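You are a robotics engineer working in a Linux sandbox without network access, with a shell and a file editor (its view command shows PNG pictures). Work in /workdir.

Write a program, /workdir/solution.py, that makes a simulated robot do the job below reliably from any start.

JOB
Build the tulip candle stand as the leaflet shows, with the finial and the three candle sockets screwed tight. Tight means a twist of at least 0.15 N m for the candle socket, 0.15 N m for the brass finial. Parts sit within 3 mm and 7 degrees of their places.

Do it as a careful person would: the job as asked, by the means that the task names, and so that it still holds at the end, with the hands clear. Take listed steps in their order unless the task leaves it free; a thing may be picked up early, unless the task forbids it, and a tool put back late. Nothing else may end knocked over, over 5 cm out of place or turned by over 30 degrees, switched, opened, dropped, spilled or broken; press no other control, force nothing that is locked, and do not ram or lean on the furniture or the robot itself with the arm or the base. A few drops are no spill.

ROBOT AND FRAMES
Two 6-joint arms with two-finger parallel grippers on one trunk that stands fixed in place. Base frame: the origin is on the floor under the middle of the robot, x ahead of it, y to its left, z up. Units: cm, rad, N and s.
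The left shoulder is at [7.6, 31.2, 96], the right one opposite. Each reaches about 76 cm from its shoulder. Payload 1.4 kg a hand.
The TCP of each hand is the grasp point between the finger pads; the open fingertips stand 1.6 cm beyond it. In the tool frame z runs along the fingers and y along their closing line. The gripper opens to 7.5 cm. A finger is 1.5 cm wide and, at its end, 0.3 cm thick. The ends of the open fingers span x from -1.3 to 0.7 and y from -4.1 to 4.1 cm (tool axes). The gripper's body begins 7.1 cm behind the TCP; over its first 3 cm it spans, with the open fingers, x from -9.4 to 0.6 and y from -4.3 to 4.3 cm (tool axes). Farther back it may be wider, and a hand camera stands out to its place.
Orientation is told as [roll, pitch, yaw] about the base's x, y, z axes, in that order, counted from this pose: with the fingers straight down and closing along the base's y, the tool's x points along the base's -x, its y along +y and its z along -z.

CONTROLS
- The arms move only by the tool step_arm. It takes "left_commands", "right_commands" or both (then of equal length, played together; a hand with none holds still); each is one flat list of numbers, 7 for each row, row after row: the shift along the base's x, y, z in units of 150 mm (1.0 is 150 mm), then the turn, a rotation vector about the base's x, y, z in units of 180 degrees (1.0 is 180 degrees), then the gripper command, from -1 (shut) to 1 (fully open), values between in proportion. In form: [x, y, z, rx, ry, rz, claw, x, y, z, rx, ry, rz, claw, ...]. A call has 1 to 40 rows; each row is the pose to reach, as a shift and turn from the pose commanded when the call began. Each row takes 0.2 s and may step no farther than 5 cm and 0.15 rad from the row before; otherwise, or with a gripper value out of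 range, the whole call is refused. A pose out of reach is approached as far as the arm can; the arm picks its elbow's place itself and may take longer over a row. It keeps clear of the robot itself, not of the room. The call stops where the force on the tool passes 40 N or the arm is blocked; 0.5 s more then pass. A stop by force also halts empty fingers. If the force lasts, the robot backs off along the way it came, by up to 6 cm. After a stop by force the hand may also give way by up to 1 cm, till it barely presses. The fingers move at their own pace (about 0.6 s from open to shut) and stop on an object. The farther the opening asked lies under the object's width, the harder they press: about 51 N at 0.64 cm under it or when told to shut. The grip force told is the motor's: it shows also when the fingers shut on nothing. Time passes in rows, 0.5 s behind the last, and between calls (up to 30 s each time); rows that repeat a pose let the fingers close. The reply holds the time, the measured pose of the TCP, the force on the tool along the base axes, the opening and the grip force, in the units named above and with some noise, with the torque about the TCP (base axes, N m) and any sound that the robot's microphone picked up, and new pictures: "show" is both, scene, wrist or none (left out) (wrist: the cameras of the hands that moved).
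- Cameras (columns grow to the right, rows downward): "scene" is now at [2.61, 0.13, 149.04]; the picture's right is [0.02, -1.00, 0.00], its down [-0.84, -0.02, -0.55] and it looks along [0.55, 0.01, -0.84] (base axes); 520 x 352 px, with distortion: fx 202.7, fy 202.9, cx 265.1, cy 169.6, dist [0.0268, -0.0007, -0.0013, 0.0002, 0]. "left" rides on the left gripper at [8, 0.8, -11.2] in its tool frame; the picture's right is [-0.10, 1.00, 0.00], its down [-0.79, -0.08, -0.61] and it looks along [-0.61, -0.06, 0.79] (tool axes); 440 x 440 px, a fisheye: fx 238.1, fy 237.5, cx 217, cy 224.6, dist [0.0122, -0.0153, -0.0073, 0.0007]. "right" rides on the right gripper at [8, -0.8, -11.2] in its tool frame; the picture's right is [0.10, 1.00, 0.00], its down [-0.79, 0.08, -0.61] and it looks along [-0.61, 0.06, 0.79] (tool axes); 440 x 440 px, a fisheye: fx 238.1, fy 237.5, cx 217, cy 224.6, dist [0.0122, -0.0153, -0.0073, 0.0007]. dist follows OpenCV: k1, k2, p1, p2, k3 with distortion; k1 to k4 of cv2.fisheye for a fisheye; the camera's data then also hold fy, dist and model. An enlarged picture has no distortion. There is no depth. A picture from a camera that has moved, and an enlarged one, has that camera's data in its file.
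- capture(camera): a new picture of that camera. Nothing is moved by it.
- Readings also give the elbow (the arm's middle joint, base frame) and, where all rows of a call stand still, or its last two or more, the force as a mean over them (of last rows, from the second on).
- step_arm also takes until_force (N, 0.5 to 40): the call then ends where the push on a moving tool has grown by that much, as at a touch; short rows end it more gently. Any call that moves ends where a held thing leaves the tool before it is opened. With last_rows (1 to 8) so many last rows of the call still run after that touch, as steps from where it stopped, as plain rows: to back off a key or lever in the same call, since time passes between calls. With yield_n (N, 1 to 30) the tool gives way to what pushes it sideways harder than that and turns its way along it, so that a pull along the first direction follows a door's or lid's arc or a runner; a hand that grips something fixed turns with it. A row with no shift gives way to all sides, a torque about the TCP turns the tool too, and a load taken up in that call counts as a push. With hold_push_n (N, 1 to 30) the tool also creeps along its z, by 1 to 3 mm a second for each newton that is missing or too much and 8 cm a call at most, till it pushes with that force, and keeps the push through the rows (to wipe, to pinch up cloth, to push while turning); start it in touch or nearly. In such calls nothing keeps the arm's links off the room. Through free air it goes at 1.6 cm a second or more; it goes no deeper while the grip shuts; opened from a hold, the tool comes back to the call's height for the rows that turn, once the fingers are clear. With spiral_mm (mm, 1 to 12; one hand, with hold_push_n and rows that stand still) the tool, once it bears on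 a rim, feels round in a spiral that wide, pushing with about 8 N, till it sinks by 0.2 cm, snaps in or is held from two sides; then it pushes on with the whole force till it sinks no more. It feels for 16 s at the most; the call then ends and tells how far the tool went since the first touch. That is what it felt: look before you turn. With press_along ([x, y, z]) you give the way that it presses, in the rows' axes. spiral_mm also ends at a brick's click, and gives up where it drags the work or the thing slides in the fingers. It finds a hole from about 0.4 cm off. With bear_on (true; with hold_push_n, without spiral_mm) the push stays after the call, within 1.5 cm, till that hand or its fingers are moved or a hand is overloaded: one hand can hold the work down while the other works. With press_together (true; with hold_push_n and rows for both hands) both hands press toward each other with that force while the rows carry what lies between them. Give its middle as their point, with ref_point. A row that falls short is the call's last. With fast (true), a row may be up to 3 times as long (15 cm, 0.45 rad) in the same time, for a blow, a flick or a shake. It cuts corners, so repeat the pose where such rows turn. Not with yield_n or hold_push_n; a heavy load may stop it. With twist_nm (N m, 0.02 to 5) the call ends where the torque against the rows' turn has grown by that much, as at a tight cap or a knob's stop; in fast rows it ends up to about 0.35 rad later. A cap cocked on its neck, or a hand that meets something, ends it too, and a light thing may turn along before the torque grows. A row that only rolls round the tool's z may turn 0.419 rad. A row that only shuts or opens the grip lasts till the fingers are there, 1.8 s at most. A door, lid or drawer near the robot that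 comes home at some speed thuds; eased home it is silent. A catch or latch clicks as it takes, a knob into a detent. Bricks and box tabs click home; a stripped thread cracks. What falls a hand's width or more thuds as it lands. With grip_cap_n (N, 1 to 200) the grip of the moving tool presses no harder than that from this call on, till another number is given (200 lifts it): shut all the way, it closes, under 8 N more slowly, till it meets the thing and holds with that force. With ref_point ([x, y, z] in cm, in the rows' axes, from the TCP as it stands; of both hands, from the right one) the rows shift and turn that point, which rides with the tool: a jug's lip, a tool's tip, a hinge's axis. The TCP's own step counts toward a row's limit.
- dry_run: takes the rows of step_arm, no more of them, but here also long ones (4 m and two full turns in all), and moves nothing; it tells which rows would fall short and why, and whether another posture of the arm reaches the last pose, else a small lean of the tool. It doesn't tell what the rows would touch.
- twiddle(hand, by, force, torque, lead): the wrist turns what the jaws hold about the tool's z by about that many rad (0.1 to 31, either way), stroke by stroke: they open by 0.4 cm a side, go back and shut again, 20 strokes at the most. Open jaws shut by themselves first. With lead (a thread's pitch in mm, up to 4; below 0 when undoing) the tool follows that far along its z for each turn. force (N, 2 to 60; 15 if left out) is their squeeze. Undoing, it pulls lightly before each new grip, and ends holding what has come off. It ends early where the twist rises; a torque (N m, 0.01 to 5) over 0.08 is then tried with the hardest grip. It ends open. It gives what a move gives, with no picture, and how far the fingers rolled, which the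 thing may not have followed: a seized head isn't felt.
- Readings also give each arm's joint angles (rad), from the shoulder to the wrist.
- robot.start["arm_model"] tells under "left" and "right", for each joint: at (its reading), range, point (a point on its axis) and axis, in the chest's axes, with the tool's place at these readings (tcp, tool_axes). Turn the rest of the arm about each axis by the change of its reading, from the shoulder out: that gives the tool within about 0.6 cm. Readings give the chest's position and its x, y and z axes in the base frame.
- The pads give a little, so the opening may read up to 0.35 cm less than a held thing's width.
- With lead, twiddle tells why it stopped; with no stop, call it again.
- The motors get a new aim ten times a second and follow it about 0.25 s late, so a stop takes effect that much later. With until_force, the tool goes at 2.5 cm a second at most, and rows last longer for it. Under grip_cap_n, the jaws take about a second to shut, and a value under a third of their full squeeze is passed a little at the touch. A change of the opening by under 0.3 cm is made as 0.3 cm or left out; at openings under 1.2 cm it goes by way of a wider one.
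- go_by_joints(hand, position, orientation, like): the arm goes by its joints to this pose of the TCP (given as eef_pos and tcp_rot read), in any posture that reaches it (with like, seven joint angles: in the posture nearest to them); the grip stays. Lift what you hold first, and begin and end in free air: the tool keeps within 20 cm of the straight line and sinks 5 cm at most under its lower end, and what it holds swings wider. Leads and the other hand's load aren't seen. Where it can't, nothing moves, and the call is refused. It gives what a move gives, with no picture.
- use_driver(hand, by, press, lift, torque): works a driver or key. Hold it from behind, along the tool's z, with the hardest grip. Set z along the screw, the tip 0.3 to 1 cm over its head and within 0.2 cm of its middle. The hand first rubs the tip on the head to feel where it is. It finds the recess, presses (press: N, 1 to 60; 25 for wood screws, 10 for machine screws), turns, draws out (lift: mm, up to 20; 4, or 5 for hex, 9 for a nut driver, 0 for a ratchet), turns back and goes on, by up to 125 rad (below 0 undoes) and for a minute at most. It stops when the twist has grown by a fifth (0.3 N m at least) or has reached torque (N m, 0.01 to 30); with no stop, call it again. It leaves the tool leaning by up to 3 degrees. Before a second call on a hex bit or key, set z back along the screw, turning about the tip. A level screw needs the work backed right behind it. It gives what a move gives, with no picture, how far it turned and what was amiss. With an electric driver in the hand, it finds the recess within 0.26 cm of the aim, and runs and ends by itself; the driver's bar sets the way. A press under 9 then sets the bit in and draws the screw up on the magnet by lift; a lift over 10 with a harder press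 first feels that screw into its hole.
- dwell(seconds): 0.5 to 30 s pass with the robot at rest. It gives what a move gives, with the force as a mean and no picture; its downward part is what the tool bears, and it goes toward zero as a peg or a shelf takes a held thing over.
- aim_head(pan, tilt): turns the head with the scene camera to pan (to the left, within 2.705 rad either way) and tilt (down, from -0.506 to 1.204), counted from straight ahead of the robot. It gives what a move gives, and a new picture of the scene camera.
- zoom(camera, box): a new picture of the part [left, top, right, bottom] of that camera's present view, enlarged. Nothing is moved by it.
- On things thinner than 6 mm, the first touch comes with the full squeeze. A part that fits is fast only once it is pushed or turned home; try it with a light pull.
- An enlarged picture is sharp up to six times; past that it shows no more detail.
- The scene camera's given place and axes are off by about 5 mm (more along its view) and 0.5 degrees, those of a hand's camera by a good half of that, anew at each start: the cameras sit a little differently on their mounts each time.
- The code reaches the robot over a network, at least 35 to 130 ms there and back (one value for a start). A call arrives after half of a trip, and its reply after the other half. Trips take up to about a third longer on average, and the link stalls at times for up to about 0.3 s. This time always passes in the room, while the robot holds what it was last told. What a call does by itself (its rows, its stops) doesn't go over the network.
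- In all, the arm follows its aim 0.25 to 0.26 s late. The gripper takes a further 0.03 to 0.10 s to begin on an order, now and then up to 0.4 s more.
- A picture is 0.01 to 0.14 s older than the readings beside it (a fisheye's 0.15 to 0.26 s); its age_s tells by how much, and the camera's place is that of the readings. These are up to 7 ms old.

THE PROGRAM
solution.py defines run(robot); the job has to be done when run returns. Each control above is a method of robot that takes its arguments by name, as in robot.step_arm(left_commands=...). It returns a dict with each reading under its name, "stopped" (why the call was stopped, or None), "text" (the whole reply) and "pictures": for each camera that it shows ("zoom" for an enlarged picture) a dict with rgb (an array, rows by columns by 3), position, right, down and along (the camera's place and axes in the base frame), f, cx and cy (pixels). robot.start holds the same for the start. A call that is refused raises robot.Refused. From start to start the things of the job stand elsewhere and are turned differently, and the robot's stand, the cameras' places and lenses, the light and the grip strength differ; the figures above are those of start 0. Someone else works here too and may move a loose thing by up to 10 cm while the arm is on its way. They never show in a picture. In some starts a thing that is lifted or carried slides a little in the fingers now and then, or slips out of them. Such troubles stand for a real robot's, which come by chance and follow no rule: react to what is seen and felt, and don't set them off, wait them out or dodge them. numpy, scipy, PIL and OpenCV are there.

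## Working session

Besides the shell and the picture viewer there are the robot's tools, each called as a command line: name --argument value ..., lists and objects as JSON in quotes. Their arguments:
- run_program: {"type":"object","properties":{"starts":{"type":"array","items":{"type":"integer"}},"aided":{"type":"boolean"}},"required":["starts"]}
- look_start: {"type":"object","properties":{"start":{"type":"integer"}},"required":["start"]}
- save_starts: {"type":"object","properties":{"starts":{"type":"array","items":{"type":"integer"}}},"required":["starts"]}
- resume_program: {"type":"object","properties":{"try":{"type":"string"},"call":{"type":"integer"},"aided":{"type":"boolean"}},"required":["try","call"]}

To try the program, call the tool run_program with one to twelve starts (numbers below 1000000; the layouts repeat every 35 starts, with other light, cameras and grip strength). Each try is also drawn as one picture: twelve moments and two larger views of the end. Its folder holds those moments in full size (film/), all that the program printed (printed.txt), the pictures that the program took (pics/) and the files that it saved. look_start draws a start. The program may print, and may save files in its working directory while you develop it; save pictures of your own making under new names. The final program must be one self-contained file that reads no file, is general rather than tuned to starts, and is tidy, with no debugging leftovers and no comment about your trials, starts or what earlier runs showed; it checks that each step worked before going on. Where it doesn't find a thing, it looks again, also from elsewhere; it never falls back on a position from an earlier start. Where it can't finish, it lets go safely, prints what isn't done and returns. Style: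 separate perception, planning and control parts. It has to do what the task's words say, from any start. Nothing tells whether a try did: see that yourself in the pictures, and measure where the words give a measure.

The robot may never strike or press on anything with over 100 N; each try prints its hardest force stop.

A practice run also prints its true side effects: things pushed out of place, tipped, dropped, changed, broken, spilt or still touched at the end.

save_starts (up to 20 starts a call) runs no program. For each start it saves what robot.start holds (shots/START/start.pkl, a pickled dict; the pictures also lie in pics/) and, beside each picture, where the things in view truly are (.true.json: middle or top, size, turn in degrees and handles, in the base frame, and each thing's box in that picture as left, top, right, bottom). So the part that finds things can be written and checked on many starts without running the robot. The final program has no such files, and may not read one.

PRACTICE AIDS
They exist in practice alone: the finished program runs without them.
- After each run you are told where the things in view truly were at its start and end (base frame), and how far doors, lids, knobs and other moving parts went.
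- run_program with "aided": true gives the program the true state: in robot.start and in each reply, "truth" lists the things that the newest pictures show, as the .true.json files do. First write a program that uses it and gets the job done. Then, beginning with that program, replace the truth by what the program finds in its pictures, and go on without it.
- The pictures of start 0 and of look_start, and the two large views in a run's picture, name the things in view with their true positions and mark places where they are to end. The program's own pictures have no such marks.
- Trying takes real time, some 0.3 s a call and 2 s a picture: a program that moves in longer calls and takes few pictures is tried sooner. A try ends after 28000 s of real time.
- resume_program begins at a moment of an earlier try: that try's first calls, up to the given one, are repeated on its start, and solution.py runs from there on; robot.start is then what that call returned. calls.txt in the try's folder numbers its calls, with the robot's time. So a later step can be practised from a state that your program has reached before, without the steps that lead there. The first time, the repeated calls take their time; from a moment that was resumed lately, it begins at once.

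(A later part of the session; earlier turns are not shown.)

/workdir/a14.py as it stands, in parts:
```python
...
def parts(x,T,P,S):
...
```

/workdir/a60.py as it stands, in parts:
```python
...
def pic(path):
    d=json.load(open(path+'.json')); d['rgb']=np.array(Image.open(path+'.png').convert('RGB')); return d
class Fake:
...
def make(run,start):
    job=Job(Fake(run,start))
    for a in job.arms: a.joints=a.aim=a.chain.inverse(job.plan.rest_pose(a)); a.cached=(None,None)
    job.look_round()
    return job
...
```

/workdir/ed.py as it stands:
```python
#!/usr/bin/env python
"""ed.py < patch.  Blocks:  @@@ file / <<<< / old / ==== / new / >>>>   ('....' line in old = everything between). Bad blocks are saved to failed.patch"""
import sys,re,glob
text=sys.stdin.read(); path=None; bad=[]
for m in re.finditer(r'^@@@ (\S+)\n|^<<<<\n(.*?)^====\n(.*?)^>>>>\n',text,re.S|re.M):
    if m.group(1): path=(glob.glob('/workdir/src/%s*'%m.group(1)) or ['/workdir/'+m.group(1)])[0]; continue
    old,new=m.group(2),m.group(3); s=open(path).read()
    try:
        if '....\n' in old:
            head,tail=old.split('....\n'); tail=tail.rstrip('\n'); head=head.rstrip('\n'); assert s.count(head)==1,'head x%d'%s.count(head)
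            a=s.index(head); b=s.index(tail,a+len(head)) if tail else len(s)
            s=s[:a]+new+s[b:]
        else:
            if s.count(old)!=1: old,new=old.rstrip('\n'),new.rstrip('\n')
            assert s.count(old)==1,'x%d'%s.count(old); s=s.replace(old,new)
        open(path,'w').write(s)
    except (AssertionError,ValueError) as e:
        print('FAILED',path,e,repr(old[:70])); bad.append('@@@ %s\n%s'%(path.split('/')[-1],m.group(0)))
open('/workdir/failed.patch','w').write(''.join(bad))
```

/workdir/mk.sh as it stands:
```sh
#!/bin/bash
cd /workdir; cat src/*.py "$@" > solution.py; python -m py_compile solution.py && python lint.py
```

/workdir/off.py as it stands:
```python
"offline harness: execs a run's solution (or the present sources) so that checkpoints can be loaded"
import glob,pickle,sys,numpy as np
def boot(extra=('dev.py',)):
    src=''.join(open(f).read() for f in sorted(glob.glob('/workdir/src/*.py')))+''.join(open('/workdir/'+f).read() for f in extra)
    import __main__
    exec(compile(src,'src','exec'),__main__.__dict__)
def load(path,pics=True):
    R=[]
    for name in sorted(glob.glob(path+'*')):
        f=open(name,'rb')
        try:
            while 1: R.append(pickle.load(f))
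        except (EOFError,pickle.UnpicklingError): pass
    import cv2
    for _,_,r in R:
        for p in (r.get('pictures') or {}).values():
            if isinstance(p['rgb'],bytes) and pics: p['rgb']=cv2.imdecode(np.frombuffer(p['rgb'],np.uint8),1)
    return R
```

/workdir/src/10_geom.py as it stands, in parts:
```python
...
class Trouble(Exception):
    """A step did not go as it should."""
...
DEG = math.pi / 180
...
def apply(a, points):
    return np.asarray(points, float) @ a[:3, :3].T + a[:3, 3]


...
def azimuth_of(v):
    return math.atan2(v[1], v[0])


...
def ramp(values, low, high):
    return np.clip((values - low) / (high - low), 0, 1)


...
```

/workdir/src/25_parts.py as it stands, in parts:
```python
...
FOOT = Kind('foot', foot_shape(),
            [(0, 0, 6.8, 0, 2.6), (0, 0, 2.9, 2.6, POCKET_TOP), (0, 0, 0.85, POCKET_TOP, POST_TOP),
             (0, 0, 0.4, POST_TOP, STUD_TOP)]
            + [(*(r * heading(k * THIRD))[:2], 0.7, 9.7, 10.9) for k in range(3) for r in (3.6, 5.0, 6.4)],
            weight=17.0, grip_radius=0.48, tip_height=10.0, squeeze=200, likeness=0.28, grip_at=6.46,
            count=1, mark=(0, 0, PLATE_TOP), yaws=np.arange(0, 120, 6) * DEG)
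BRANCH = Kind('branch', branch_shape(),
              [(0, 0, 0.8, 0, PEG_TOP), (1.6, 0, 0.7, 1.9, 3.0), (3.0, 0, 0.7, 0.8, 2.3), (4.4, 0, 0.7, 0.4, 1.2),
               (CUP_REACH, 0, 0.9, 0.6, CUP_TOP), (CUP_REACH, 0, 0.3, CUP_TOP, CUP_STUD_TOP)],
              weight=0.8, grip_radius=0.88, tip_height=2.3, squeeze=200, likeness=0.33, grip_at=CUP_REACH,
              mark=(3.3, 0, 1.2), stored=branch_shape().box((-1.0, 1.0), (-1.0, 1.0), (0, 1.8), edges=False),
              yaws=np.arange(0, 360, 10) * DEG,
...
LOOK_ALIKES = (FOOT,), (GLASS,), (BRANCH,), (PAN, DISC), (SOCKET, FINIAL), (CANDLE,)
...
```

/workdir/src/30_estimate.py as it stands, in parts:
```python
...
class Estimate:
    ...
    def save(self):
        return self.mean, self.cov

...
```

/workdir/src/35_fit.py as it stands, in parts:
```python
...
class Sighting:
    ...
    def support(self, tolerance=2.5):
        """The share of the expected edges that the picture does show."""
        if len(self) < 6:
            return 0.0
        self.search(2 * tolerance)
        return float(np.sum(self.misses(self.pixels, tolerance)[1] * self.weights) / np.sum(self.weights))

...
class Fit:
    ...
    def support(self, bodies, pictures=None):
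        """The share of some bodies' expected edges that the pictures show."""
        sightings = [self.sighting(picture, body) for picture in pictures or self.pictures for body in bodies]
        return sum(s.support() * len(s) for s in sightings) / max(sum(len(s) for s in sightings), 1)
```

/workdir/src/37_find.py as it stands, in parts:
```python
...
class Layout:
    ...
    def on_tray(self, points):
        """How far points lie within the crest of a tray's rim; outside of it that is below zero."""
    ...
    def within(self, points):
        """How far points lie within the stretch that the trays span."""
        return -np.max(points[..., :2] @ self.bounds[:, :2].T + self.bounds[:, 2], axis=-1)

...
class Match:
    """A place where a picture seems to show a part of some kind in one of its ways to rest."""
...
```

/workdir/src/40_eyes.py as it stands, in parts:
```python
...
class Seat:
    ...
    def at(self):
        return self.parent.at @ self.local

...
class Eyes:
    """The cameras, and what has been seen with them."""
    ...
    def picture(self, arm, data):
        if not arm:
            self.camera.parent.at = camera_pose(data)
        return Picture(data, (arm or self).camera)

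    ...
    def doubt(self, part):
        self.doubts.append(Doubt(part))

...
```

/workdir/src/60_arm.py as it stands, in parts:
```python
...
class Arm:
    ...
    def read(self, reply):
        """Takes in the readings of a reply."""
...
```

View /workdir/v216.png

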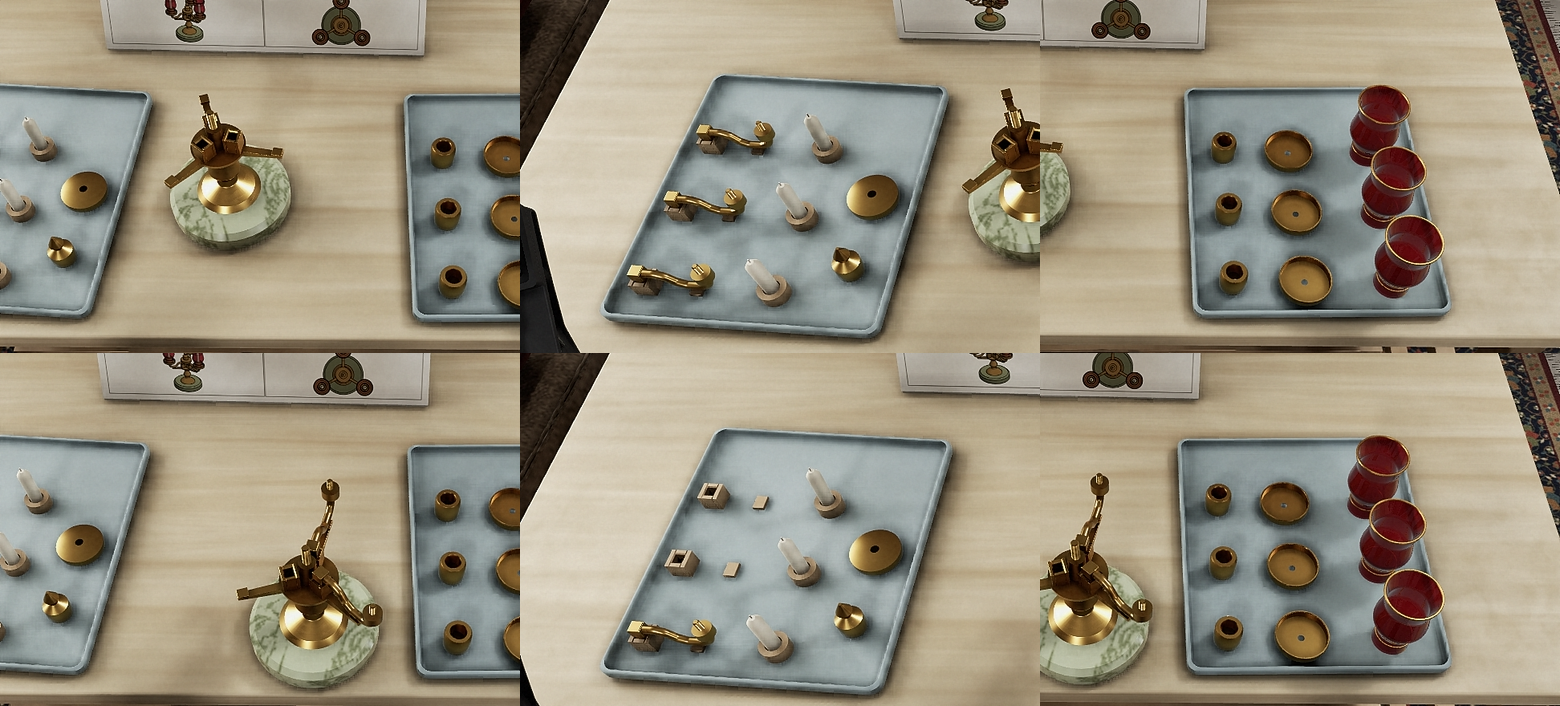

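```bash
cd /workdir && cat > a61.py <<'EOF'
exec(open('/workdir/a60.py').read().split("if __name__")[0])
np.set_printoptions(precision=2,suppress=True,linewidth=200)
_search=search
def search(picture,mask,kind,rests,shape,*a):
    out=_search(picture,mask,kind,rests,shape,*a)
    if kind is BRANCH:
        seen=[]
        for m in sorted(out,key=lambda m:-m.score):
            if all(np.linalg.norm(apply(m.at,kind.middle)-apply(o.at,kind.middle))>4 for o in seen):
                seen.append(m); print('  match',len(rests),m.at[:3,3],round(azimuth_of(m.at[:3,0])/DEG),'%.2f'%m.score,'within %.1f'%a[0].within(m.at[:3,3]))
        print('  --')
    return out
_fit=Eyes.fit
def fit(s,pics,bodies):
    f=_fit(s,pics,bodies); print([(b.kind.name[-6:],np.round(b.at[:2,3]).tolist(),round(f.support([b]),2)) for b in bodies]); return f
Eyes.fit=fit
job=make('033_start216',216)
print(job.eyes.layout.outlines)
EOF
time python3 a61.py; cat src/35_fit.py | sed -n 1,365p | grep -n "def \|class "
```

```text
[]
  match 36 [80.53  4.6  74.  ] -150 0.36 within -12.2
  match 36 [81.99 24.34 74.  ] -170 0.35 within -13.2
  --
  --
  match 36 [59.   51.13 74.6 ] -90 0.53 within 3.8
  match 36 [50.67 51.58 74.6 ] -90 0.47 within 3.9
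  match 36 [42.26 52.29 74.6 ] -90 0.43 within 2.9
  --
  --
  match 36 [80.44  4.6  74.  ] -150 0.44 within -12.1
  --
  --
[('foot', [53.0, 16.0], 0.59), ('glass', [51.0, -26.0], 0.72), ('glass', [59.0, -26.0], 0.71), ('glass', [42.0, -26.0], 0.73), ('branch', [61.0, 52.0], 0.55), ('branch', [83.0, 4.0], 0.34), ('branch', [52.0, 52.0], 0.54), ('ax pan', [42.0, -17.0], 0.65), ('ax pan', [50.0, -17.0], 0.69), ('ax pan', [59.0, -17.0], 0.69), ('g disc', [54.0, 33.0], 0.77), ('socket', [42.0, -9.0], 0.7), ('socket', [59.0, -9.0], 0.73), ('socket', [50.0, -9.0], 0.74), ('finial', [45.0, 33.0], 0.6), ('candle', [51.0, 40.0], 0.54), ('candle', [60.0, 39.0], 0.53), ('candle', [42.0, 40.0], 0.59)]
[array([[67.71, 28.19],
       [37.88, 30.17],
       [39.62, 56.26],
       [69.45, 54.27]]), array([[ 38.01, -29.58],
       [ 37.53,  -4.02],
       [ 67.15,  -3.46],
       [ 67.63, -29.03]])]
6:def camera_pose(data):
10:class Lens:
13:    def __init__(self, data, camera):
20:    def lens(self, points):
37:    def project(self, points):
40:    def slopes(self, points):
45:    def rays(self, pixels):
50:        def direction():
60:    def on_level(self, pixels, height):
65:    def inside(self, pixels, margin=3):
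72:class Picture(Lens):
77:    def __init__(self, data, camera):
86:    def sample(image, pixels):
93:    def tints(self):
105:    def changes(self, earlier):
113:    def salience(self, strength):
116:    def edges_across(self, pixels, normals, reach, keep=5):
133:    def edge_maps(self, slack):
150:class Sighting:
153:    def __init__(self, picture, body, blockers, most=500):
176:    def __len__(self):
179:    def search(self, reach):
182:    def misses(self, pixels, tolerance):
189:    def support(self, tolerance=2.5):
196:    def edge_scores(self, pixels, slack):
203:    def contrast(self, tint, shifts):
209:    def motion(self):
217:    def doubt(self):
224:class Fit:
227:    def __init__(self, estimate, pictures, bodies, blockers):
231:    def sighting(self, picture, body, most=400):
234:    def undo(self):
238:    def condensed(errors, by_twist, rows):
243:    def step(self, terms, prior):
248:    def refine(self, tolerances=(5, 3, 2, 1.5), views=None, prior=None):
268:    def slide(self, picture, bodies, reach, turns=(0.0,), scales=(1.0,)):
307:    def seek(self, picture, bodies):
319:    def run(self, groups):
326:    def promising(self, body, twists, count=5):
344:    def retry(self, body, twists):
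362:    def support(self, bodies, pictures=None):
real	0m15.208s
user	0m16.843s
sys	0m0.305s
```

```bash
cd /workdir && cat src/35_fit.py
```

```text
# =====================================================================================
# Perception: pictures, and the fit of shapes to the edges in them
# =====================================================================================

def camera_pose(data):
    return pose(data['position'], square_up(np.array([data['right'], data['down'], data['along']], float).T))


class Lens:
    """How a camera, given as a frame, maps points to pixels."""

    def __init__(self, data, camera):
        self.camera = camera
        self.size = np.array(data['rgb'].shape[1::-1])
        self.focal = np.array([data['f'], data.get('fy', data['f'])], float)
        self.centre = np.array([data['cx'], data['cy']], float)
        self.model, self.dist = data.get('model'), data.get('dist')

    def lens(self, points):
        """Pixels of points given in the camera's axes."""
        if self.model == 'fisheye':
            off = np.maximum(np.hypot(points[:, 0], points[:, 1]), 1e-9)
            angle = np.arctan2(off, points[:, 2])
            square = np.minimum(angle, 1.2) ** 2
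            gain = angle * (1 + sum(k * square ** (i + 1) for i, k in enumerate(self.dist))) / off
            return points[:, :2] * gain[:, None] * self.focal + self.centre
        flat = points[:, :2] / np.maximum(points[:, 2:], 1e-3)
        if self.model is not None:
            k1, k2, p1, p2, k3 = self.dist
            x, y = flat.T
            square = np.minimum(x * x + y * y, 4)
            flat = flat * (1 + square * (k1 + square * (k2 + square * k3)))[:, None] + np.c_[
                2 * p1 * x * y + p2 * (square + 2 * x * x), p1 * (square + 2 * y * y) + 2 * p2 * x * y]
        return flat * self.focal + self.centre

    def project(self, points):
        return self.lens(apply(inv(self.camera.at), np.atleast_2d(points)))

    def slopes(self, points):
        """Pixels of the points, and how they move with the points (n x 2 x 3)."""
        nearby = self.project(np.vstack([points + 1e-3 * e for e in (0, X, Y, Z)])).reshape(4, -1, 2)
        return nearby[0], np.moveaxis(nearby[1:] - nearby[0], 0, 2) * 1e3

    def rays(self, pixels):
        """Directions of sight of pixels."""
        pixels = np.atleast_2d(pixels)
        flat = (pixels - self.centre) / self.focal

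        def direction():
            if self.model != 'fisheye':
                return np.c_[flat, np.ones(len(flat))]
            angle = np.maximum(np.linalg.norm(flat, axis=1, keepdims=True), 1e-9)
            return np.c_[flat * np.sin(angle) / angle, np.cos(angle)]

        for _ in range(6):
            flat = flat + 0.9 * (pixels - self.lens(direction())) / self.focal
        return unit(direction() @ self.camera.at[:3, :3].T)

    def on_level(self, pixels, height):
        """Where the sight lines of pixels meet a level plane."""
        eye, rays = self.camera.at[:3, 3], self.rays(pixels)
        return eye + rays * ((height - eye[2]) / np.minimum(rays[:, 2:], -1e-3))

    def inside(self, pixels, margin=3):
        within = np.all((pixels > margin) & (pixels < self.size - 1 - margin), axis=1)
        if self.model == 'fisheye':
            within &= np.linalg.norm((pixels - self.centre) / self.focal, axis=1) < 1.0
        return within


class Picture(Lens):
    """One picture, with the edges in it."""

    BINS = 8

    def __init__(self, data, camera):
        super().__init__(data, camera)
        self.rgb = np.ascontiguousarray(data['rgb'])
        tone = cv2.GaussianBlur(np.sqrt(self.rgb.astype(np.float32) + 12), (0, 0), 0.9)
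        self.slope = [cv2.Sobel(tone, cv2.CV_32F, *order, ksize=3) / 8 for order in ((1, 0), (0, 1))]
        self.grain = max(0.02, float(np.percentile(np.sqrt(sum(g ** 2 for g in self.slope).sum(axis=2)), 30)))
        self.maps = {}

    @staticmethod
    def sample(image, pixels):
        shape = pixels.shape[:-1]
        flat = pixels.reshape(shape[0], -1, 2).astype(np.float32)
        values = cv2.remap(image, flat, None, cv2.INTER_LINEAR, borderMode=cv2.BORDER_REPLICATE)
        return values.reshape(shape + image.shape[2:])

    @cached_property
    def tints(self):
        """How much each pixel has the colour of each material, with the table's wood as the reference."""
        red, green, blue = cv2.split(np.log(cv2.GaussianBlur(self.rgb.astype(np.float32), (0, 0), 0.7) + 10))
        light = green - np.percentile(green, 92)
        warmth = red - blue
        warmth = warmth - np.percentile(warmth[light > -0.35], 75)
        ruby, pale = ramp(red - green, 0.45, 0.7), ramp(light, -0.9, -0.5)
        tints = {'ruby': ruby, 'brass': ramp(warmth + 1.3 * np.maximum(light + 0.03, 0), 0.15, 0.4) * (1 - ruby),
                 'wax': pale * np.exp(-((warmth + 0.08) / 0.11) ** 2),
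                 'tray': ramp(light, -1.3, -1.0) * ramp(-warmth, 0.15, 0.23)}
        return {name: tint.astype(np.float32) for name, tint in tints.items()}

    def changes(self, earlier):
        """The pixels where something has come or gone since an earlier picture from the same place."""
        grid = np.stack(np.meshgrid(*map(np.arange, self.size)), axis=2).reshape(-1, 2)
        pixels = earlier.project(self.camera.at[:3, 3] + self.rays(grid)).reshape(*self.size[::-1], 2)
        now, then = (np.log(cv2.GaussianBlur(rgb.astype(np.float32), (0, 0), 1.5) + 20)
                     for rgb in (self.rgb, self.sample(earlier.rgb, pixels)))
        return (np.abs(now - then - cv2.blur(now - then, (81, 81))).max(axis=2) > 0.15).astype(np.uint8)

    def salience(self, strength):
        return strength ** 2 / (strength ** 2 + (2.5 * self.grain + 0.08) ** 2)

    def edges_across(self, pixels, normals, reach, keep=5):
        """For each pixel the edges that cross its normal within reach: their offsets and their worth."""
        steps = np.arange(-math.ceil(reach) - 1, math.ceil(reach) + 2)
        tangents = normals[:, ::-1] * (-1, 1)
        grid = (pixels[:, None, None] + steps[None, :, None, None] * normals[:, None, None]
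                + np.array([-1.5, 0, 1.5])[None, None, :, None] * tangents[:, None, None])
        gx, gy = (self.sample(g, grid).mean(axis=2) for g in self.slope)
        across = np.linalg.norm(gx * normals[:, None, :1] + gy * normals[:, None, 1:], axis=2)
        along = np.linalg.norm(gx * tangents[:, None, :1] + gy * tangents[:, None, 1:], axis=2)
        before, here, after = across[:, :-2], across[:, 1:-1], across[:, 2:]
        square_on = (here ** 2 / (here ** 2 + along[:, 1:-1] ** 2 + 1e-9)) ** 5
        worth = self.salience(here) * square_on * (0.6 + 0.4 * here / (across.max(axis=1, keepdims=True) + 1e-9))
        worth = worth * ((here > before) & (here >= after))
        offsets = steps[1:-1] + np.clip(0.5 * (after - before) / np.maximum(2 * here - before - after, 1e-6), -1, 1)
        best = np.argsort(-worth, axis=1)[:, :keep]
        return np.take_along_axis(offsets, best, 1), np.take_along_axis(worth, best, 1)

    def edge_maps(self, slack):
        """For each direction, how much more edge lies within slack pixels than is usual thereabouts."""
        if slack not in self.maps:
            gx, gy = self.slope
            xx, yy, xy = (gx * gx).sum(axis=2), (gy * gy).sum(axis=2), (gx * gy).sum(axis=2)
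            size, angle = np.sqrt(xx + yy), 0.5 * np.arctan2(2 * xy, xx - yy)
            ridge = self.salience(size) * (size >= 0.8 * cv2.dilate(size, np.ones((3, 3), np.uint8)))
            maps = []
            for k in range(self.BINS):
                one = (ridge * np.cos(angle - k * math.pi / self.BINS) ** 12).astype(np.float32)
                one = cv2.dilate(one, cv2.getStructuringElement(cv2.MORPH_ELLIPSE, (2 * slack - 1,) * 2))
                one = cv2.GaussianBlur(one, (0, 0), 0.4 + 0.4 * slack)
                maps.append(one - 0.6 * cv2.blur(one, (10 * slack + 11,) * 2))
            self.maps[slack] = np.array(maps)
        return self.maps[slack]


class Sighting:
    """The edge points of one body that one picture should show."""

    def __init__(self, picture, body, blockers, most=500):
        self.picture, self.body = picture, body
        at, eye = body.at, picture.camera.at[:3, 3]
        points, tangents, outward, outline, shows = body.shape.edges(apply(inv(at), eye))
        index = np.flatnonzero(shows & picture.inside(picture.project(apply(at, points))))
        self.wanted, self.framed = np.count_nonzero(shows), len(index)
        spacing = body.shape.spacing * max(1.0, len(index) / (2 * most))
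        if len(index) > 2 * most:
            index = index[np.linspace(0, len(index) - 1, 2 * most).astype(int)]
        lifted = apply(at, points + 0.03 * outward)
        for other in dict.fromkeys([body, *blockers]):
            back = inv(other.at)
            index = index[~other.shape.hides(apply(back, eye), apply(back, lifted[index]))]
        pixels, slope = picture.slopes(apply(at, points[index]))
        along = np.einsum('nij,nj->ni', slope, tangents[index] @ at[:3, :3].T)
        normals = unit(along)[:, ::-1] * (-1, 1)
        outward = np.einsum('nij,nj->ni', slope, outward[index] @ at[:3, :3].T)
        self.normals = normals * np.where(np.sum(normals * outward, axis=1, keepdims=True) < 0, -1, 1)
        self.points, self.pixels, self.outline = points[index], pixels, outline[index]
        self.weights = np.where(self.outline, 1.0, 0.6) * np.minimum(np.linalg.norm(along, axis=1) * spacing / 3, 1)
        self.scale = float(np.median(np.linalg.norm(slope, axis=2))) if len(index) else 1.0
        self.offsets = self.worth = None

    def __len__(self):
        return len(self.points)

    def search(self, reach):
        self.offsets, self.worth = self.picture.edges_across(self.pixels, self.normals, reach)

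    def misses(self, pixels, tolerance):
        """How far the likeliest edge lies from each point, and how much it counts."""
        gaps = self.offsets - np.sum((pixels - self.pixels) * self.normals, axis=1, keepdims=True)
        likely = self.worth / (1 + (gaps / tolerance) ** 2) ** 2
        best = np.argmax(likely, axis=1)[:, None]
        return np.take_along_axis(gaps, best, 1)[:, 0], np.take_along_axis(likely, best, 1)[:, 0]

    def support(self, tolerance=2.5):
        """The share of the expected edges that the picture does show."""
        if len(self) < 6:
            return 0.0
        self.search(2 * tolerance)
        return float(np.sum(self.misses(self.pixels, tolerance)[1] * self.weights) / np.sum(self.weights))

    def edge_scores(self, pixels, slack):
        """For each of some sets of pixels that the points might take, how much edge of the right direction lies there."""
        picture = self.picture
        x, y = np.moveaxis(np.clip(np.round(pixels), 0, picture.size - 1).astype(int), 2, 0)
        bins = np.round(np.arctan2(*self.normals.T[::-1]) / math.pi * picture.BINS).astype(int) % picture.BINS
        return picture.edge_maps(slack)[bins, y, x] @ self.weights / self.weights.sum()

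    def contrast(self, tint, shifts):
        """How much more of a tint lies just inside the outline than just outside, for each shift in pixels."""
        pixels, step = self.pixels[self.outline] + shifts[:, None], 2 * self.normals[self.outline]
        tint = self.picture.tints[tint]
        return np.mean(Picture.sample(tint, pixels - step) - Picture.sample(tint, pixels + step), axis=1)

    def motion(self):
        """Present pixels of the points, their slopes by the body's twist, and that twist's by the estimate."""
        body, camera = self.body.at, self.picture.camera.at
        points = apply(body, self.points)
        pixels, slope = self.picture.slopes(points)
        by_twist = np.concatenate([slope, np.cross((points - body[:3, 3])[:, None], slope)], 2)
        return pixels, by_twist, self.body.slope() - lever(body[:3, 3] - camera[:3, 3]) @ self.picture.camera.slope()

    def doubt(self):
        """By how many pixels the points are uncertain."""
        _, by_twist, rows = self.motion()
        cov = rows @ self.body.estimate.cov @ rows.T
        return math.sqrt(max(0.0, np.mean(np.sum(by_twist @ cov * by_twist, axis=(1, 2)))))


class Fit:
    """Corrects the estimate until the bodies' edges lie on those in the pictures."""

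    def __init__(self, estimate, pictures, bodies, blockers):
        self.estimate, self.pictures, self.bodies, self.blockers = estimate, pictures, bodies, blockers
        self.prior = estimate.save()

    def sighting(self, picture, body, most=400):
        return Sighting(picture, body, self.blockers, most)

    def undo(self):
        self.estimate.restore(self.prior)

    @staticmethod
    def condensed(errors, by_twist, rows):
        """The same least-squares term in six rows."""
        basis, triangle = np.linalg.qr(by_twist)
        return basis.T @ errors, triangle @ rows

    def step(self, terms, prior):
        if terms:
            errors, rows = zip(*terms)
            self.estimate.correct(np.concatenate(errors), np.vstack(rows), prior)

    def refine(self, tolerances=(5, 3, 2, 1.5), views=None, prior=None):
        views = views or [(picture, body) for picture in self.pictures for body in self.bodies]
        for tolerance in tolerances:
            sightings = [s for s in (self.sighting(*view) for view in views) if len(s) >= 6]
            views = [(s.picture, s.body) for s in sightings]
            for s in sightings:
                s.search(2 * tolerance + 1)
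            for _ in range(3):
                terms = []
                for s in sightings:
                    pixels, by_twist, rows = s.motion()
                    gaps, likely = s.misses(pixels, tolerance)
                    share = min(1.0, 100 / np.sum(s.weights))
                    noise = math.hypot(0.5 * tolerance, s.body.shape.error * s.scale)
                    weight = np.sqrt(likely * s.weights * share) / noise
                    across = np.einsum('ni,nij->nj', s.normals, by_twist)
                    terms.append(self.condensed(-gaps * weight, across * weight[:, None], rows))
                self.step(terms, prior or self.prior)
        return self

    def slide(self, picture, bodies, reach, turns=(0.0,), scales=(1.0,)):
        """Finds where in the picture, within reach pixels, the bodies' edges fit best, and moves them there."""
        sightings = [s for s in (self.sighting(picture, body, 200) for body in bodies) if len(s) >= 6]
        if not sightings:
            return self
        pixels = np.vstack([s.pixels for s in sightings])
        normals = np.vstack([s.normals for s in sightings])
        weights = np.concatenate([s.weights for s in sightings])
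        middle, best = pixels.mean(axis=0), (-np.inf, None)
        slack = 2 if np.ptp(pixels, axis=0).max() < 220 else 3
        span = int(reach) // slack * slack
        margin = span + 40
        maps = np.pad(picture.edge_maps(slack), ((0, 0), (margin, margin), (margin, margin)))
        steps = np.arange(-span, span + 1, slack)
        nearness = 1 - 0.15 * np.add.outer(steps ** 2, steps ** 2) / max(span, 1) ** 2
        for turn in turns:
            bins = np.round((np.arctan2(normals[:, 1], normals[:, 0]) + turn) / math.pi * picture.BINS).astype(int)
            for scale in scales:
                matrix = scale * rot(Z * turn)[:2, :2]
                moved = np.clip(np.round((pixels - middle) @ matrix.T + middle), -39, picture.size + 38)
                total = 0
                for (x, y), k, weight in zip(moved.astype(int) + margin, bins % picture.BINS, weights):
                    total = total + weight * maps[k, y - span:y + span + 1:slack, x - span:x + span + 1:slack]
                total = total * nearness
                row, column = np.unravel_index(np.argmax(total), total.shape)
                if total[row, column] > best[0]:
                    best = total[row, column], (matrix, np.array([steps[column], steps[row]]))
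        matrix, shift = best[1]
        before = self.estimate.save()
        for _ in range(3):
            terms = []
            for s in sightings:
                now, by_twist, rows = s.motion()
                weight = math.sqrt(3 / len(pixels)) / slack
                errors = now - ((s.pixels - middle) @ matrix.T + middle + shift)
                terms.append(self.condensed(errors.ravel() * weight, by_twist.reshape(-1, 6) * weight, rows))
            self.step(terms, before)
        return self

    def seek(self, picture, bodies):
        """Finds bodies, all together, in a picture in which they are too uncertain to be refined at once."""
        sightings = [s for s in (self.sighting(picture, body, 150) for body in bodies) if len(s) >= 12]
        doubt = np.median([s.doubt() for s in sightings]) if sightings else 0
        if doubt > 2:
            bodies, pixels = [s.body for s in sightings], np.vstack([s.pixels for s in sightings])
            warp = min(0.03, 0.5 * doubt / np.sqrt(np.sum(pixels.var(axis=0))))
            wide = doubt > 10
            self.slide(picture, bodies, min(3 * doubt + 4, 150), (0, -warp, warp) if wide else (0.0,),
                       (1, 1 - 1.5 * warp, 1 + 1.5 * warp) if wide else (1.0,))
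            self.refine((5, 3), [(picture, body) for body in bodies], self.estimate.save())

    def run(self, groups):
        """Finds group after group of bodies in each picture, then fits them all together."""
        for picture in self.pictures:
            for group in groups:
                self.seek(picture, group)
        return self.refine()

    def promising(self, body, twists, count=5):
        """Those few of many twists of a body, from where it was expected, that put its edges nearest to edges in the pictures."""
        local = nudged(body.nominal, self.prior[0][body.block])
        scores, places = np.zeros(len(twists)), []
        for picture in self.pictures:
            sighting = self.sighting(picture, body, 60)
            turned = np.einsum('nij,mj->nmi', Rotation.from_rotvec(twists[:, 3:]).as_matrix(), sighting.points @ local[:3, :3].T)
            points = apply(body.parent.at, turned + (local[:3, 3] + twists[:, :3])[:, None])
            if len(sighting):
                pixels = picture.project(points.reshape(-1, 3)).reshape(len(twists), -1, 2)
                scores += sighting.edge_scores(pixels, 3) * sighting.weights.sum()
                places.append(points)
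        chosen = []
        while places and len(chosen) < count and np.isfinite(scores).any():
            chosen.append(np.argmax(scores))
            scores[np.linalg.norm(places[0] - places[0][chosen[-1]], axis=2).max(axis=1) < 0.35] = -np.inf
        return twists[chosen]

    def retry(self, body, twists):
        """Fits again from other starting poses of a body, and keeps what the pictures bear out best."""
        best = self.support([body]) + 0.03, self.estimate.save()
        views = [(picture, body) for picture in self.pictures]
        mean, cov = self.estimate.save()
        for twist in twists:
            start, wide, prior = mean.copy(), cov.copy(), self.prior[1].copy()
            start[body.block] = self.prior[0][body.block] + twist
            prior[body.block, body.block] += np.outer(twist, twist)
            wide[body.block, body.block] += prior[body.block, body.block]
            self.estimate.restore((start, wide))
            self.refine((8, 5, 3), views, (start, wide))
            if self.support([body]) > best[0] - 0.05:
                self.refine((3, 2, 1.5), prior=(self.prior[0], prior))
                best = max(best, (self.support([body]), self.estimate.save()), key=lambda option: option[0])
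        self.estimate.restore(best[1])
        return self

    def support(self, bodies, pictures=None):
        """The share of some bodies' expected edges that the pictures show."""
        sightings = [self.sighting(picture, body) for picture in pictures or self.pictures for body in bodies]
        return sum(s.support() * len(s) for s in sightings) / max(sum(len(s) for s in sightings), 1)
```

```bash
cd /workdir && cat > a62.py <<'EOF'
"first surveys of earlier tries: adopted parts off the trays, lost ones, and the best rejected places"
exec(open('/workdir/a60.py').read().split("if __name__")[0])
np.set_printoptions(precision=1,suppress=True,linewidth=200)
cv2.setNumThreads(1)
ALL=[];AD=[]
_search=search
def search(*a):
    out=_search(*a); ALL.extend(out); return out
_adopt=Eyes.adopt
def adopt(s,part,m): AD.append(m); return _adopt(s,part,m)
Eyes.adopt=adopt
_init=Fake.__init__
def init(s,run,start):
    _init(s,run,216); s.start['pictures']['scene']=pic('/workdir/runs/%s/pics/000_scene'%run)
Fake.__init__=init
for run in sys.argv[1:]:
    ALL.clear();AD.clear()
    try: job=make(run,0)
    except Exception as e: print(run,'ERR',repr(e)); continue
    L=job.eyes.layout; out=[]
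    for kinds in LOOK_ALIKES:
        real=[m for m in AD if m.kind in kinds]
        rest=[m for m in ALL if m.kind in kinds and all(np.linalg.norm(apply(m.at,m.kind.middle)[:2]-apply(r.at,r.kind.middle)[:2])>r.kind.size+1.5 for r in AD)]
        g=max(rest,key=lambda m:m.score,default=None)
        if g and real and g.score>min(m.score for m in real)-0.15: out.append('%s %.2f vs %.2f@%.0f'%(g.kind.name[-6:],min(m.score for m in real),g.score,L.within(g.at[:3,3])))
    off=[(p.kind.name[-6:],round(float(L.within(p.at[:3,3])))) for p in job.eyes.parts if p.kind is not FOOT and L.on_tray(p.at[:3,3])<0]
    print(run,'lost',[p.kind for p in job.eyes.lost],'OFF' if off else '',off or '','|'.join(out),flush=True)
EOF
R=($(ls runs | grep -E '^(033|029|026)_')); echo ${#R[@]}
export OMP_NUM_THREADS=1 OPENBLAS_NUM_THREADS=1
(python3 a62.py ${R[@]:0:18} > o1.txt 2>&1 & python3 a62.py ${R[@]:18} > o2.txt 2>&1; wait); cat o1.txt o2.txt
```

```text
36
026_start20 lost []   
026_start21 lost []   
026_start22 lost []   
026_start23 lost []   branch 0.62 vs 0.57@-12
026_start24 lost []   
026_start25 lost []   
026_start26 lost []   
026_start27 lost []   branch 0.58 vs 0.43@-4
026_start28 lost []   
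026_start29 ERR AttributeError("'Fake' object has no attribute 'step_arm'")
026_start30 lost []   
026_start31 lost []   
029_start175 lost []   
029_start177 lost []   
029_start179 lost []   
029_start181 lost []   branch 0.47 vs 0.38@-13
029_start183 lost []   
029_start185 lost []   
029_start187 lost []   branch 0.45 vs 0.35@-13
029_start189 lost []   branch 0.53 vs 0.42@-10
029_start55 lost []   
029_start57 lost []   
029_start64 lost []   branch 0.46 vs 0.39@-13
029_start65 lost []   
033_start210 lost []   branch 0.54 vs 0.42@-12
033_start211 lost []   
033_start213 lost []   branch 0.50 vs 0.45@-4
033_start216 lost [] OFF [('branch', -14)] branch 0.44 vs 0.43@3
033_start217 lost []   
033_start218 lost []   
033_start222 lost []   branch 0.46 vs 0.38@-12
033_start230 lost []   
033_start232 lost []   
033_start32 lost []   branch 0.54 vs 0.43@-12
033_start33 lost []   
033_start34 lost []   finial 0.60 vs 0.47@-11
```

```bash
cd /workdir && cat runs/033_start33/printed.txt; cat runs/033_start211/printed.txt runs/033_start34/printed.txt runs/033_start213/printed.txt; python3 -c "
from PIL import Image
import glob
fs=['runs/033_start216/film/02_56s.png','runs/033_start216/film/03_76s.png','runs/033_start216/pics/031_zoom.png','runs/033_start216/pics/033_zoom.png','runs/033_start216/pics/046_zoom.png','runs/033_start216/pics/052_zoom.png']
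o=Image.new('RGB',(1560,760))
for k,f in enumerate(fs):
    i=Image.open(f).convert('RGB'); i.thumbnail((520,380)); o.paste(i,((k%3)*520,(k//3)*380))
o.save('v216b.png')
"
```

```text
Trouble: stopped in row 13 (right hand): the force on the tool passed its limit at 40 N (the readings are from after the stop); the commanded pose is now the measured one
The candle stand is built.
Trouble: the locking disc is not where it was
The candle stand is built.
Trouble: stopped in row 1 (right hand): the held thing left the tool; the commanded pose is now the measured one
The candle stand is built.
Trouble: stopped in row 10 (right hand): the held thing left the tool; the commanded pose is now the measured one
The candle stand is built.
```

View /workdir/v216b.png

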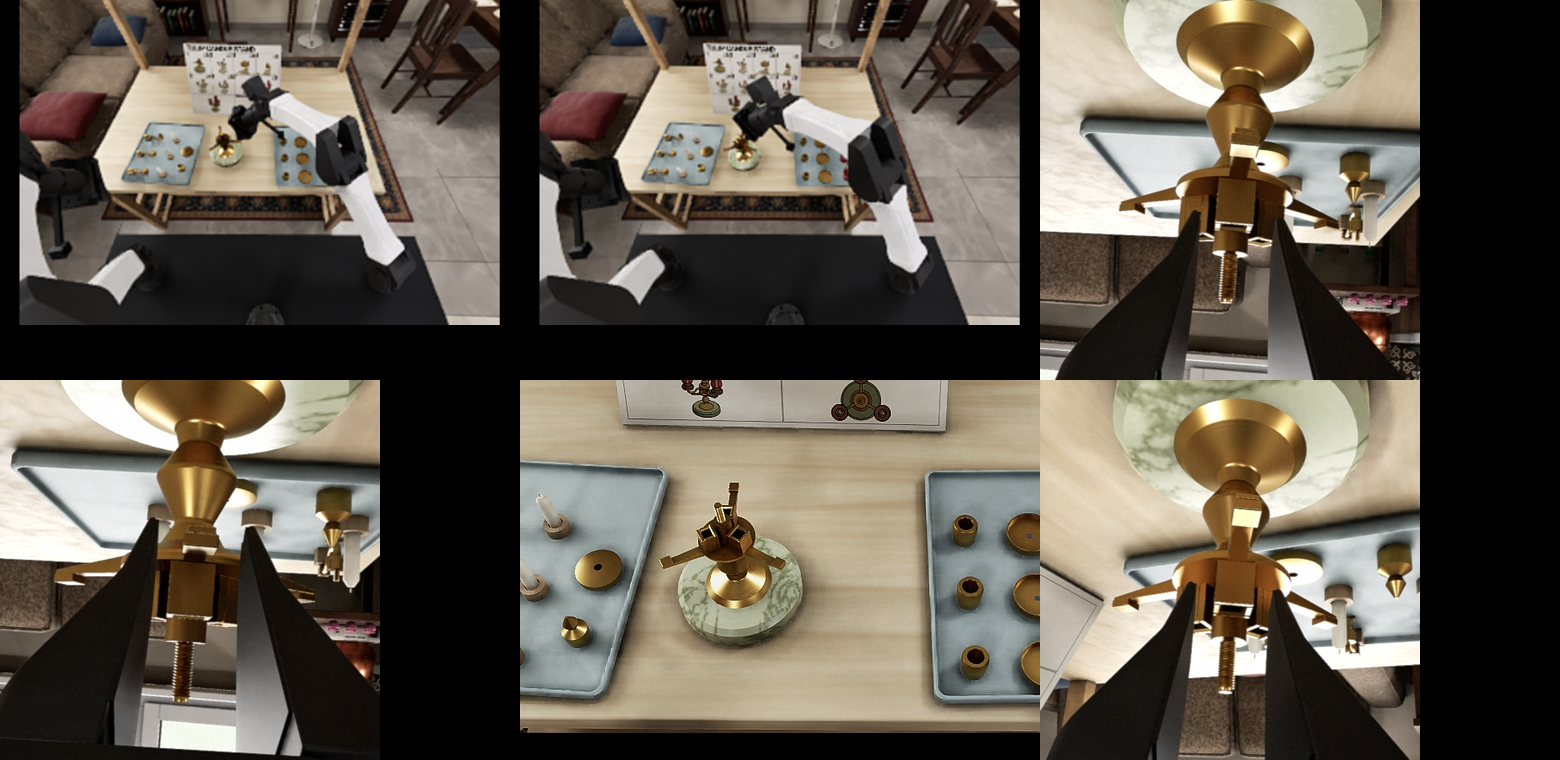

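```bash
cd /workdir && awk '{printf "%s %s %s;", $1,$2,substr($4,1,4)}' runs/033_start33/calls.txt | cut -c1-1500; echo; python3 - <<'EOF'
import json,glob,re
# head pictures that repeat the three table views, with their times
calls=[l.split() for l in open('/workdir/runs/033_start33/calls.txt')]
seq=''.join('z' if c[3]=='zoom' else 's' for c in calls)
for m in re.finditer('z{3,}',seq): print(m.start()+1,calls[m.start()][1],len(m.group()),end=' | ')
print(len(calls),calls[-1])
EOF
ls runs/033_start33/film
```

```text
1 1.6 go_b;2 2.7 go_b;3 3.8 aim_;4 3.9 zoom;5 4.0 zoom;6 4.1 zoom;7 16.6 step;8 16.6 capt;9 21.3 step;10 21.4 capt;11 21.7 zoom;12 25.7 step;13 25.7 zoom;14 31.1 step;15 34.0 step;16 34.1 capt;17 38.6 step;18 38.6 capt;19 39.0 zoom;20 43.3 step;21 43.4 zoom;22 48.3 step;23 53.1 step;24 54.3 step;25 54.5 zoom;26 58.0 step;27 58.1 zoom;28 59.3 step;29 60.4 step;30 61.8 step;31 67.4 step;32 75.4 step;33 79.8 step;34 81.9 step;35 83.1 step;36 85.6 step;37 85.7 zoom;38 90.9 step;39 95.7 step;40 96.7 step;41 96.7 zoom;42 98.6 step;43 98.7 zoom;44 102.0 step;45 102.1 zoom;46 103.3 step;47 104.5 step;48 105.8 step;49 107.8 step;50 109.8 step;51 111.7 step;52 113.7 step;53 114.8 step;54 117.4 step;55 117.5 zoom;56 122.7 step;57 122.7 zoom;58 122.8 zoom;59 122.9 zoom;60 130.5 step;61 130.5 capt;62 134.0 step;63 134.1 zoom;64 135.7 step;65 138.9 step;66 139.0 zoom;67 140.6 step;68 143.8 step;69 143.8 zoom;70 154.3 step;71 156.0 step;72 161.2 step;73 161.3 zoom;74 161.3 zoom;75 166.1 step;76 168.9 step;77 170.7 step;78 170.8 zoom;79 170.8 zoom;80 173.6 step;81 174.5 step;82 175.5 step;83 177.4 step;84 177.5 zoom;85 177.6 zoom;86 180.8 step;87 180.9 zoom;88 181.0 zoom;89 185.0 step;90 185.1 zoom;91 185.2 zoom;92 188.5 step;93 189.6 step;94 192.0 step;95 192.1 zoom;96 192.2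 zoom;97 198.5 step;98 204.4 step;99 204.4 zoom;100 204.5 zoom;101 204.6 zoom;102 208.5 step;103 208.5 capt;104 211.5 step;105 211.6 zoom;106 215.0 step;107 215.1 zoom;108 216.6 step;109 219.8 step;110 219.8 zoom;111 229

4 3.9 3 | 57 122.7 3 | 99 204.4 3 | 144 295.1 3 | 183 376.7 3 | 219 446.5 3 | 352 827.0 3 | 396 905.1 3 | 433 987.9 3 | 468 1058.7 3 | 635 1397.6 4 | 721 1619.3 3 | 806 1752.0 4 | 991 2120.8 4 | 1027 2188.5 3 | 1067 2261.2 3 | 1104 2335.5 3 | 1142 2412.4 3 | 1182 2495.3 3 | 1223 ['1223', '2584.9', 's', 'zoom']
00_0s.png
01_60s.png
02_130s.png
03_229s.png
04_361s.png
05_571s.png
06_878s.png
07_1094s.png
08_1353s.png
09_1665s.png
10_2160s.png
11_2585s.png
```

```bash
cd /workdir && ./ed.py <<'EOF'
@@@ 37
<<<<
    """The places on the table where a kind, resting in one of some ways, fits the edges and tints in a mask of a picture."""
====
    """The places on the table where a kind, resting in one of some ways, fits the edges and tints in a mask of a picture.

    A place counts the less the farther it lies beyond the trays, where the leaflet's drawings look like parts.
    """
>>>>
<<<<
            found += [Match(picture.camera, kind, shape, rest, spots[members[i]] - mark, scores[i] + bonus)
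                      for i in np.argsort(-scores)[:12:3] if scores[i] > kind.likeness * (1 - 2 * bonus)]
====
            weight = 0.4 + 0.6 * ramp(layout.within(centre - mark), -13, -4)
            found += [Match(picture.camera, kind, shape, rest, spots[members[i]] - mark, weight * (scores[i] + bonus))
                      for i in np.argsort(-scores)[:12:3] if scores[i] > kind.likeness * (1 - 2 * bonus)]
>>>>
@@@ 80
<<<<
        One that lies awkwardly is first laid down in a better way; where it is hemmed in, a neighbour is moved.
====
        One that lies awkwardly is first laid down in a better way; where it is hemmed in, a neighbour is moved.
        One that cannot be had at all may be something else, so it is sought anew.
>>>>
<<<<
        if choice is None:
            raise Trouble('no arm can take a %s to its place' % seat.kind)
====
        if choice is None:
            for part in parts:
                self.eyes.doubt(part)
            raise Trouble('no arm can take a %s to its place' % seat.kind)
>>>>
EOF
grep -n "def ramp" -A3 src/10_geom.py; grep -n "doubt" src/*.py | grep -v "def doubt\|s.doubt()" | cut -c1-170
```

```text
135:def ramp(values, low, high):
136-    return np.clip((values - low) / (high - low), 0, 1)
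137-
138-
src/30_estimate.py:102:        """Lets the frame ride on another parent from where it is now; keep maps the doubt that it takes along."""
src/35_fit.py:311:        if doubt > 2:
src/35_fit.py:313:            warp = min(0.03, 0.5 * doubt / np.sqrt(np.sum(pixels.var(axis=0))))
src/35_fit.py:314:            wide = doubt > 10
src/35_fit.py:315:            self.slide(picture, bodies, min(3 * doubt + 4, 150), (0, -warp, warp) if wide else (0.0,),
src/40_eyes.py:116:        self.parts, self.holders, self.doubts, self.background = [], [], [], []
src/40_eyes.py:173:        for doubt in (0, 0.5) * (len(arms) - 1):
src/40_eyes.py:174:            arms[1].loosen(doubt)
src/40_eyes.py:218:        self.doubts.append(Doubt(part))
src/40_eyes.py:221:        """How many doubts there are about a part or a match."""
src/40_eyes.py:222:        return sum(doubt.concerns(thing) for doubt in self.doubts)
src/40_eyes.py:225:        return match.score * 0.6 ** self.doubted(match)
src/40_eyes.py:264:                doubtful = self.background and lost[i] is not self.foot
src/40_eyes.py:265:                lost[i].rivals = distinct([*standing.values(), *rivals], 8) if doubtful else []
src/40_eyes.py:276:                self.doubt(part)
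src/40_eyes.py:298:            self.doubt(part)
src/40_eyes.py:301:            self.doubts = [doubt for doubt in self.doubts if not doubt.concerns(part)]
src/40_eyes.py:333:            reasons = self.doubted(part) + int(np.sum(shown * changes) > 0.2 * np.sum(shown))
src/40_eyes.py:343:        sightings = [fit.sighting(fit.pictures[0], part) for part in parts if not self.doubted(part)]
src/40_eyes.py:346:            self.doubt(part)
src/70_skills.py:52:                self.eyes.doubt(part)
src/80_job.py:137:                self.eyes.doubt(part)
```

```bash
cd /workdir && cat > x60.py <<'EOF'

# development: distance weighting off, so that the second line of defence is exercised
_search0 = search
def search(picture, mask, kind, rests, shape, layout, *a):
    out = _search0(picture, mask, kind, rests, shape, layout, *a)
    for m in out: m.score /= 0.4 + 0.6 * ramp(layout.within(m.at[:3, 3]), -13, -4)
    for m in out: m.score += 0.03 * (layout.within(m.at[:3, 3]) < -9)
    return out
STOP_AT = 'disc1'
EOF
./mk.sh dev.py x60.py; python3 - <<'EOF'
import glob,json
from PIL import Image
calls=[l.split() for l in open('/workdir/runs/033_start33/calls.txt')]
print([' '.join((c[0],c[1],c[3][:4])) for c in calls[636:726]])
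n=sum(c[3] in('zoom','capture','aim_head') for c in calls[:720])
fs=[f for f in sorted(glob.glob('/workdir/runs/033_start33/pics/*.png'),key=lambda f:int(f.split('/')[-1].split('_')[0])) if '/000_' not in f]
print(n,len(fs),fs[n-4:n+3])
o=Image.new('RGB',(1600,800))
for k,f in enumerate(fs[n-4:n+1]+fs[n+3:n+6]):
    i=Image.open(f).convert('RGB'); i.thumbnail((400,400)); o.paste(i,((k%4)*400,(k//4)*400))
o.save('/workdir/v33.png')
EOF
```

```text
unused globals ['COUNT', 'REC', 'os', 'things', 'time']
unused members ['np', 'persistent_id']
unknown attrs ['apply', 'as_euler', 'as_matrix', 'as_rotvec', 'default_rng', 'equations', 'from_euler', 'from_matrix', 'from_rotvec', 'fromarray', 'laplace', 'uniform']
long lines 23
['637 1398.9 zoom', '638 1398.9 zoom', '639 1403.0 step', '640 1403.1 capt', '641 1406.6 step', '642 1406.6 zoom', '643 1409.9 step', '644 1410.0 zoom', '645 1412.0 step', '646 1415.3 step', '647 1415.3 zoom', '648 1424.1 step', '649 1433.8 step', '650 1435.4 step', '651 1435.4 zoom', '652 1435.5 zoom', '653 1440.4 step', '654 1442.1 step', '655 1442.2 zoom', '656 1442.3 zoom', '657 1444.6 step', '658 1445.6 step', '659 1446.6 step', '660 1447.5 step', '661 1448.5 step', '662 1449.6 step', '663 1451.2 step', '664 1452.6 step', '665 1452.7 zoom', '666 1452.7 zoom', '667 1464.1 step', '668 1465.8 step', '669 1469.6 step', '670 1472.8 step', '671 1474.2 step', '672 1475.6 step', '673 1476.7 step', '674 1484.8 step', '675 1484.9 zoom', '676 1487.7 step', '677 1492.7 step', '678 1496.9 step', '679 1498.3 step', '680 1499.4 step', '681 1507.3 step', '682 1509.0 step', '683 1513.7 step', '684 1518.7 step', '685 1520.0 step', '686 1521.2 step', '687 1529.0 step', '688 1530.6 step', '689 1535.2 step', '690 1541.4 step', '691 1542.8 step', '692 1543.9 step', '693 1551.8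 step', '694 1551.9 zoom', '695 1554.4 step', '696 1559.8 step', '697 1564.6 step', '698 1566.0 step', '699 1567.1 step', '700 1574.6 step', '701 1574.7 zoom', '702 1576.7 step', '703 1577.7 step', '704 1578.7 step', '705 1579.6 step', '706 1580.6 step', '707 1581.5 step', '708 1582.5 step', '709 1583.5 step', '710 1587.5 step', '711 1592.8 step', '712 1594.1 step', '713 1595.3 step', '714 1603.1 step', '715 1604.7 step', '716 1608.2 step', '717 1609.4 step', '718 1610.8 step', '719 1614.0 step', '720 1619.2 step', '721 1619.3 zoom', '722 1619.3 zoom', '723 1619.4 zoom', '724 1626.3 step', '725 1627.2 step', '726 1627.3 zoom']
198 334 ['/workdir/runs/033_start33/pics/724_zoom.png', '/workdir/runs/033_start33/pics/733_zoom.png', '/workdir/runs/033_start33/pics/753_zoom.png', '/workdir/runs/033_start33/pics/760_zoom.png', '/workdir/runs/033_start33/pics/781_zoom.png', '/workdir/runs/033_start33/pics/782_zoom.png', '/workdir/runs/033_start33/pics/783_zoom.png']
```

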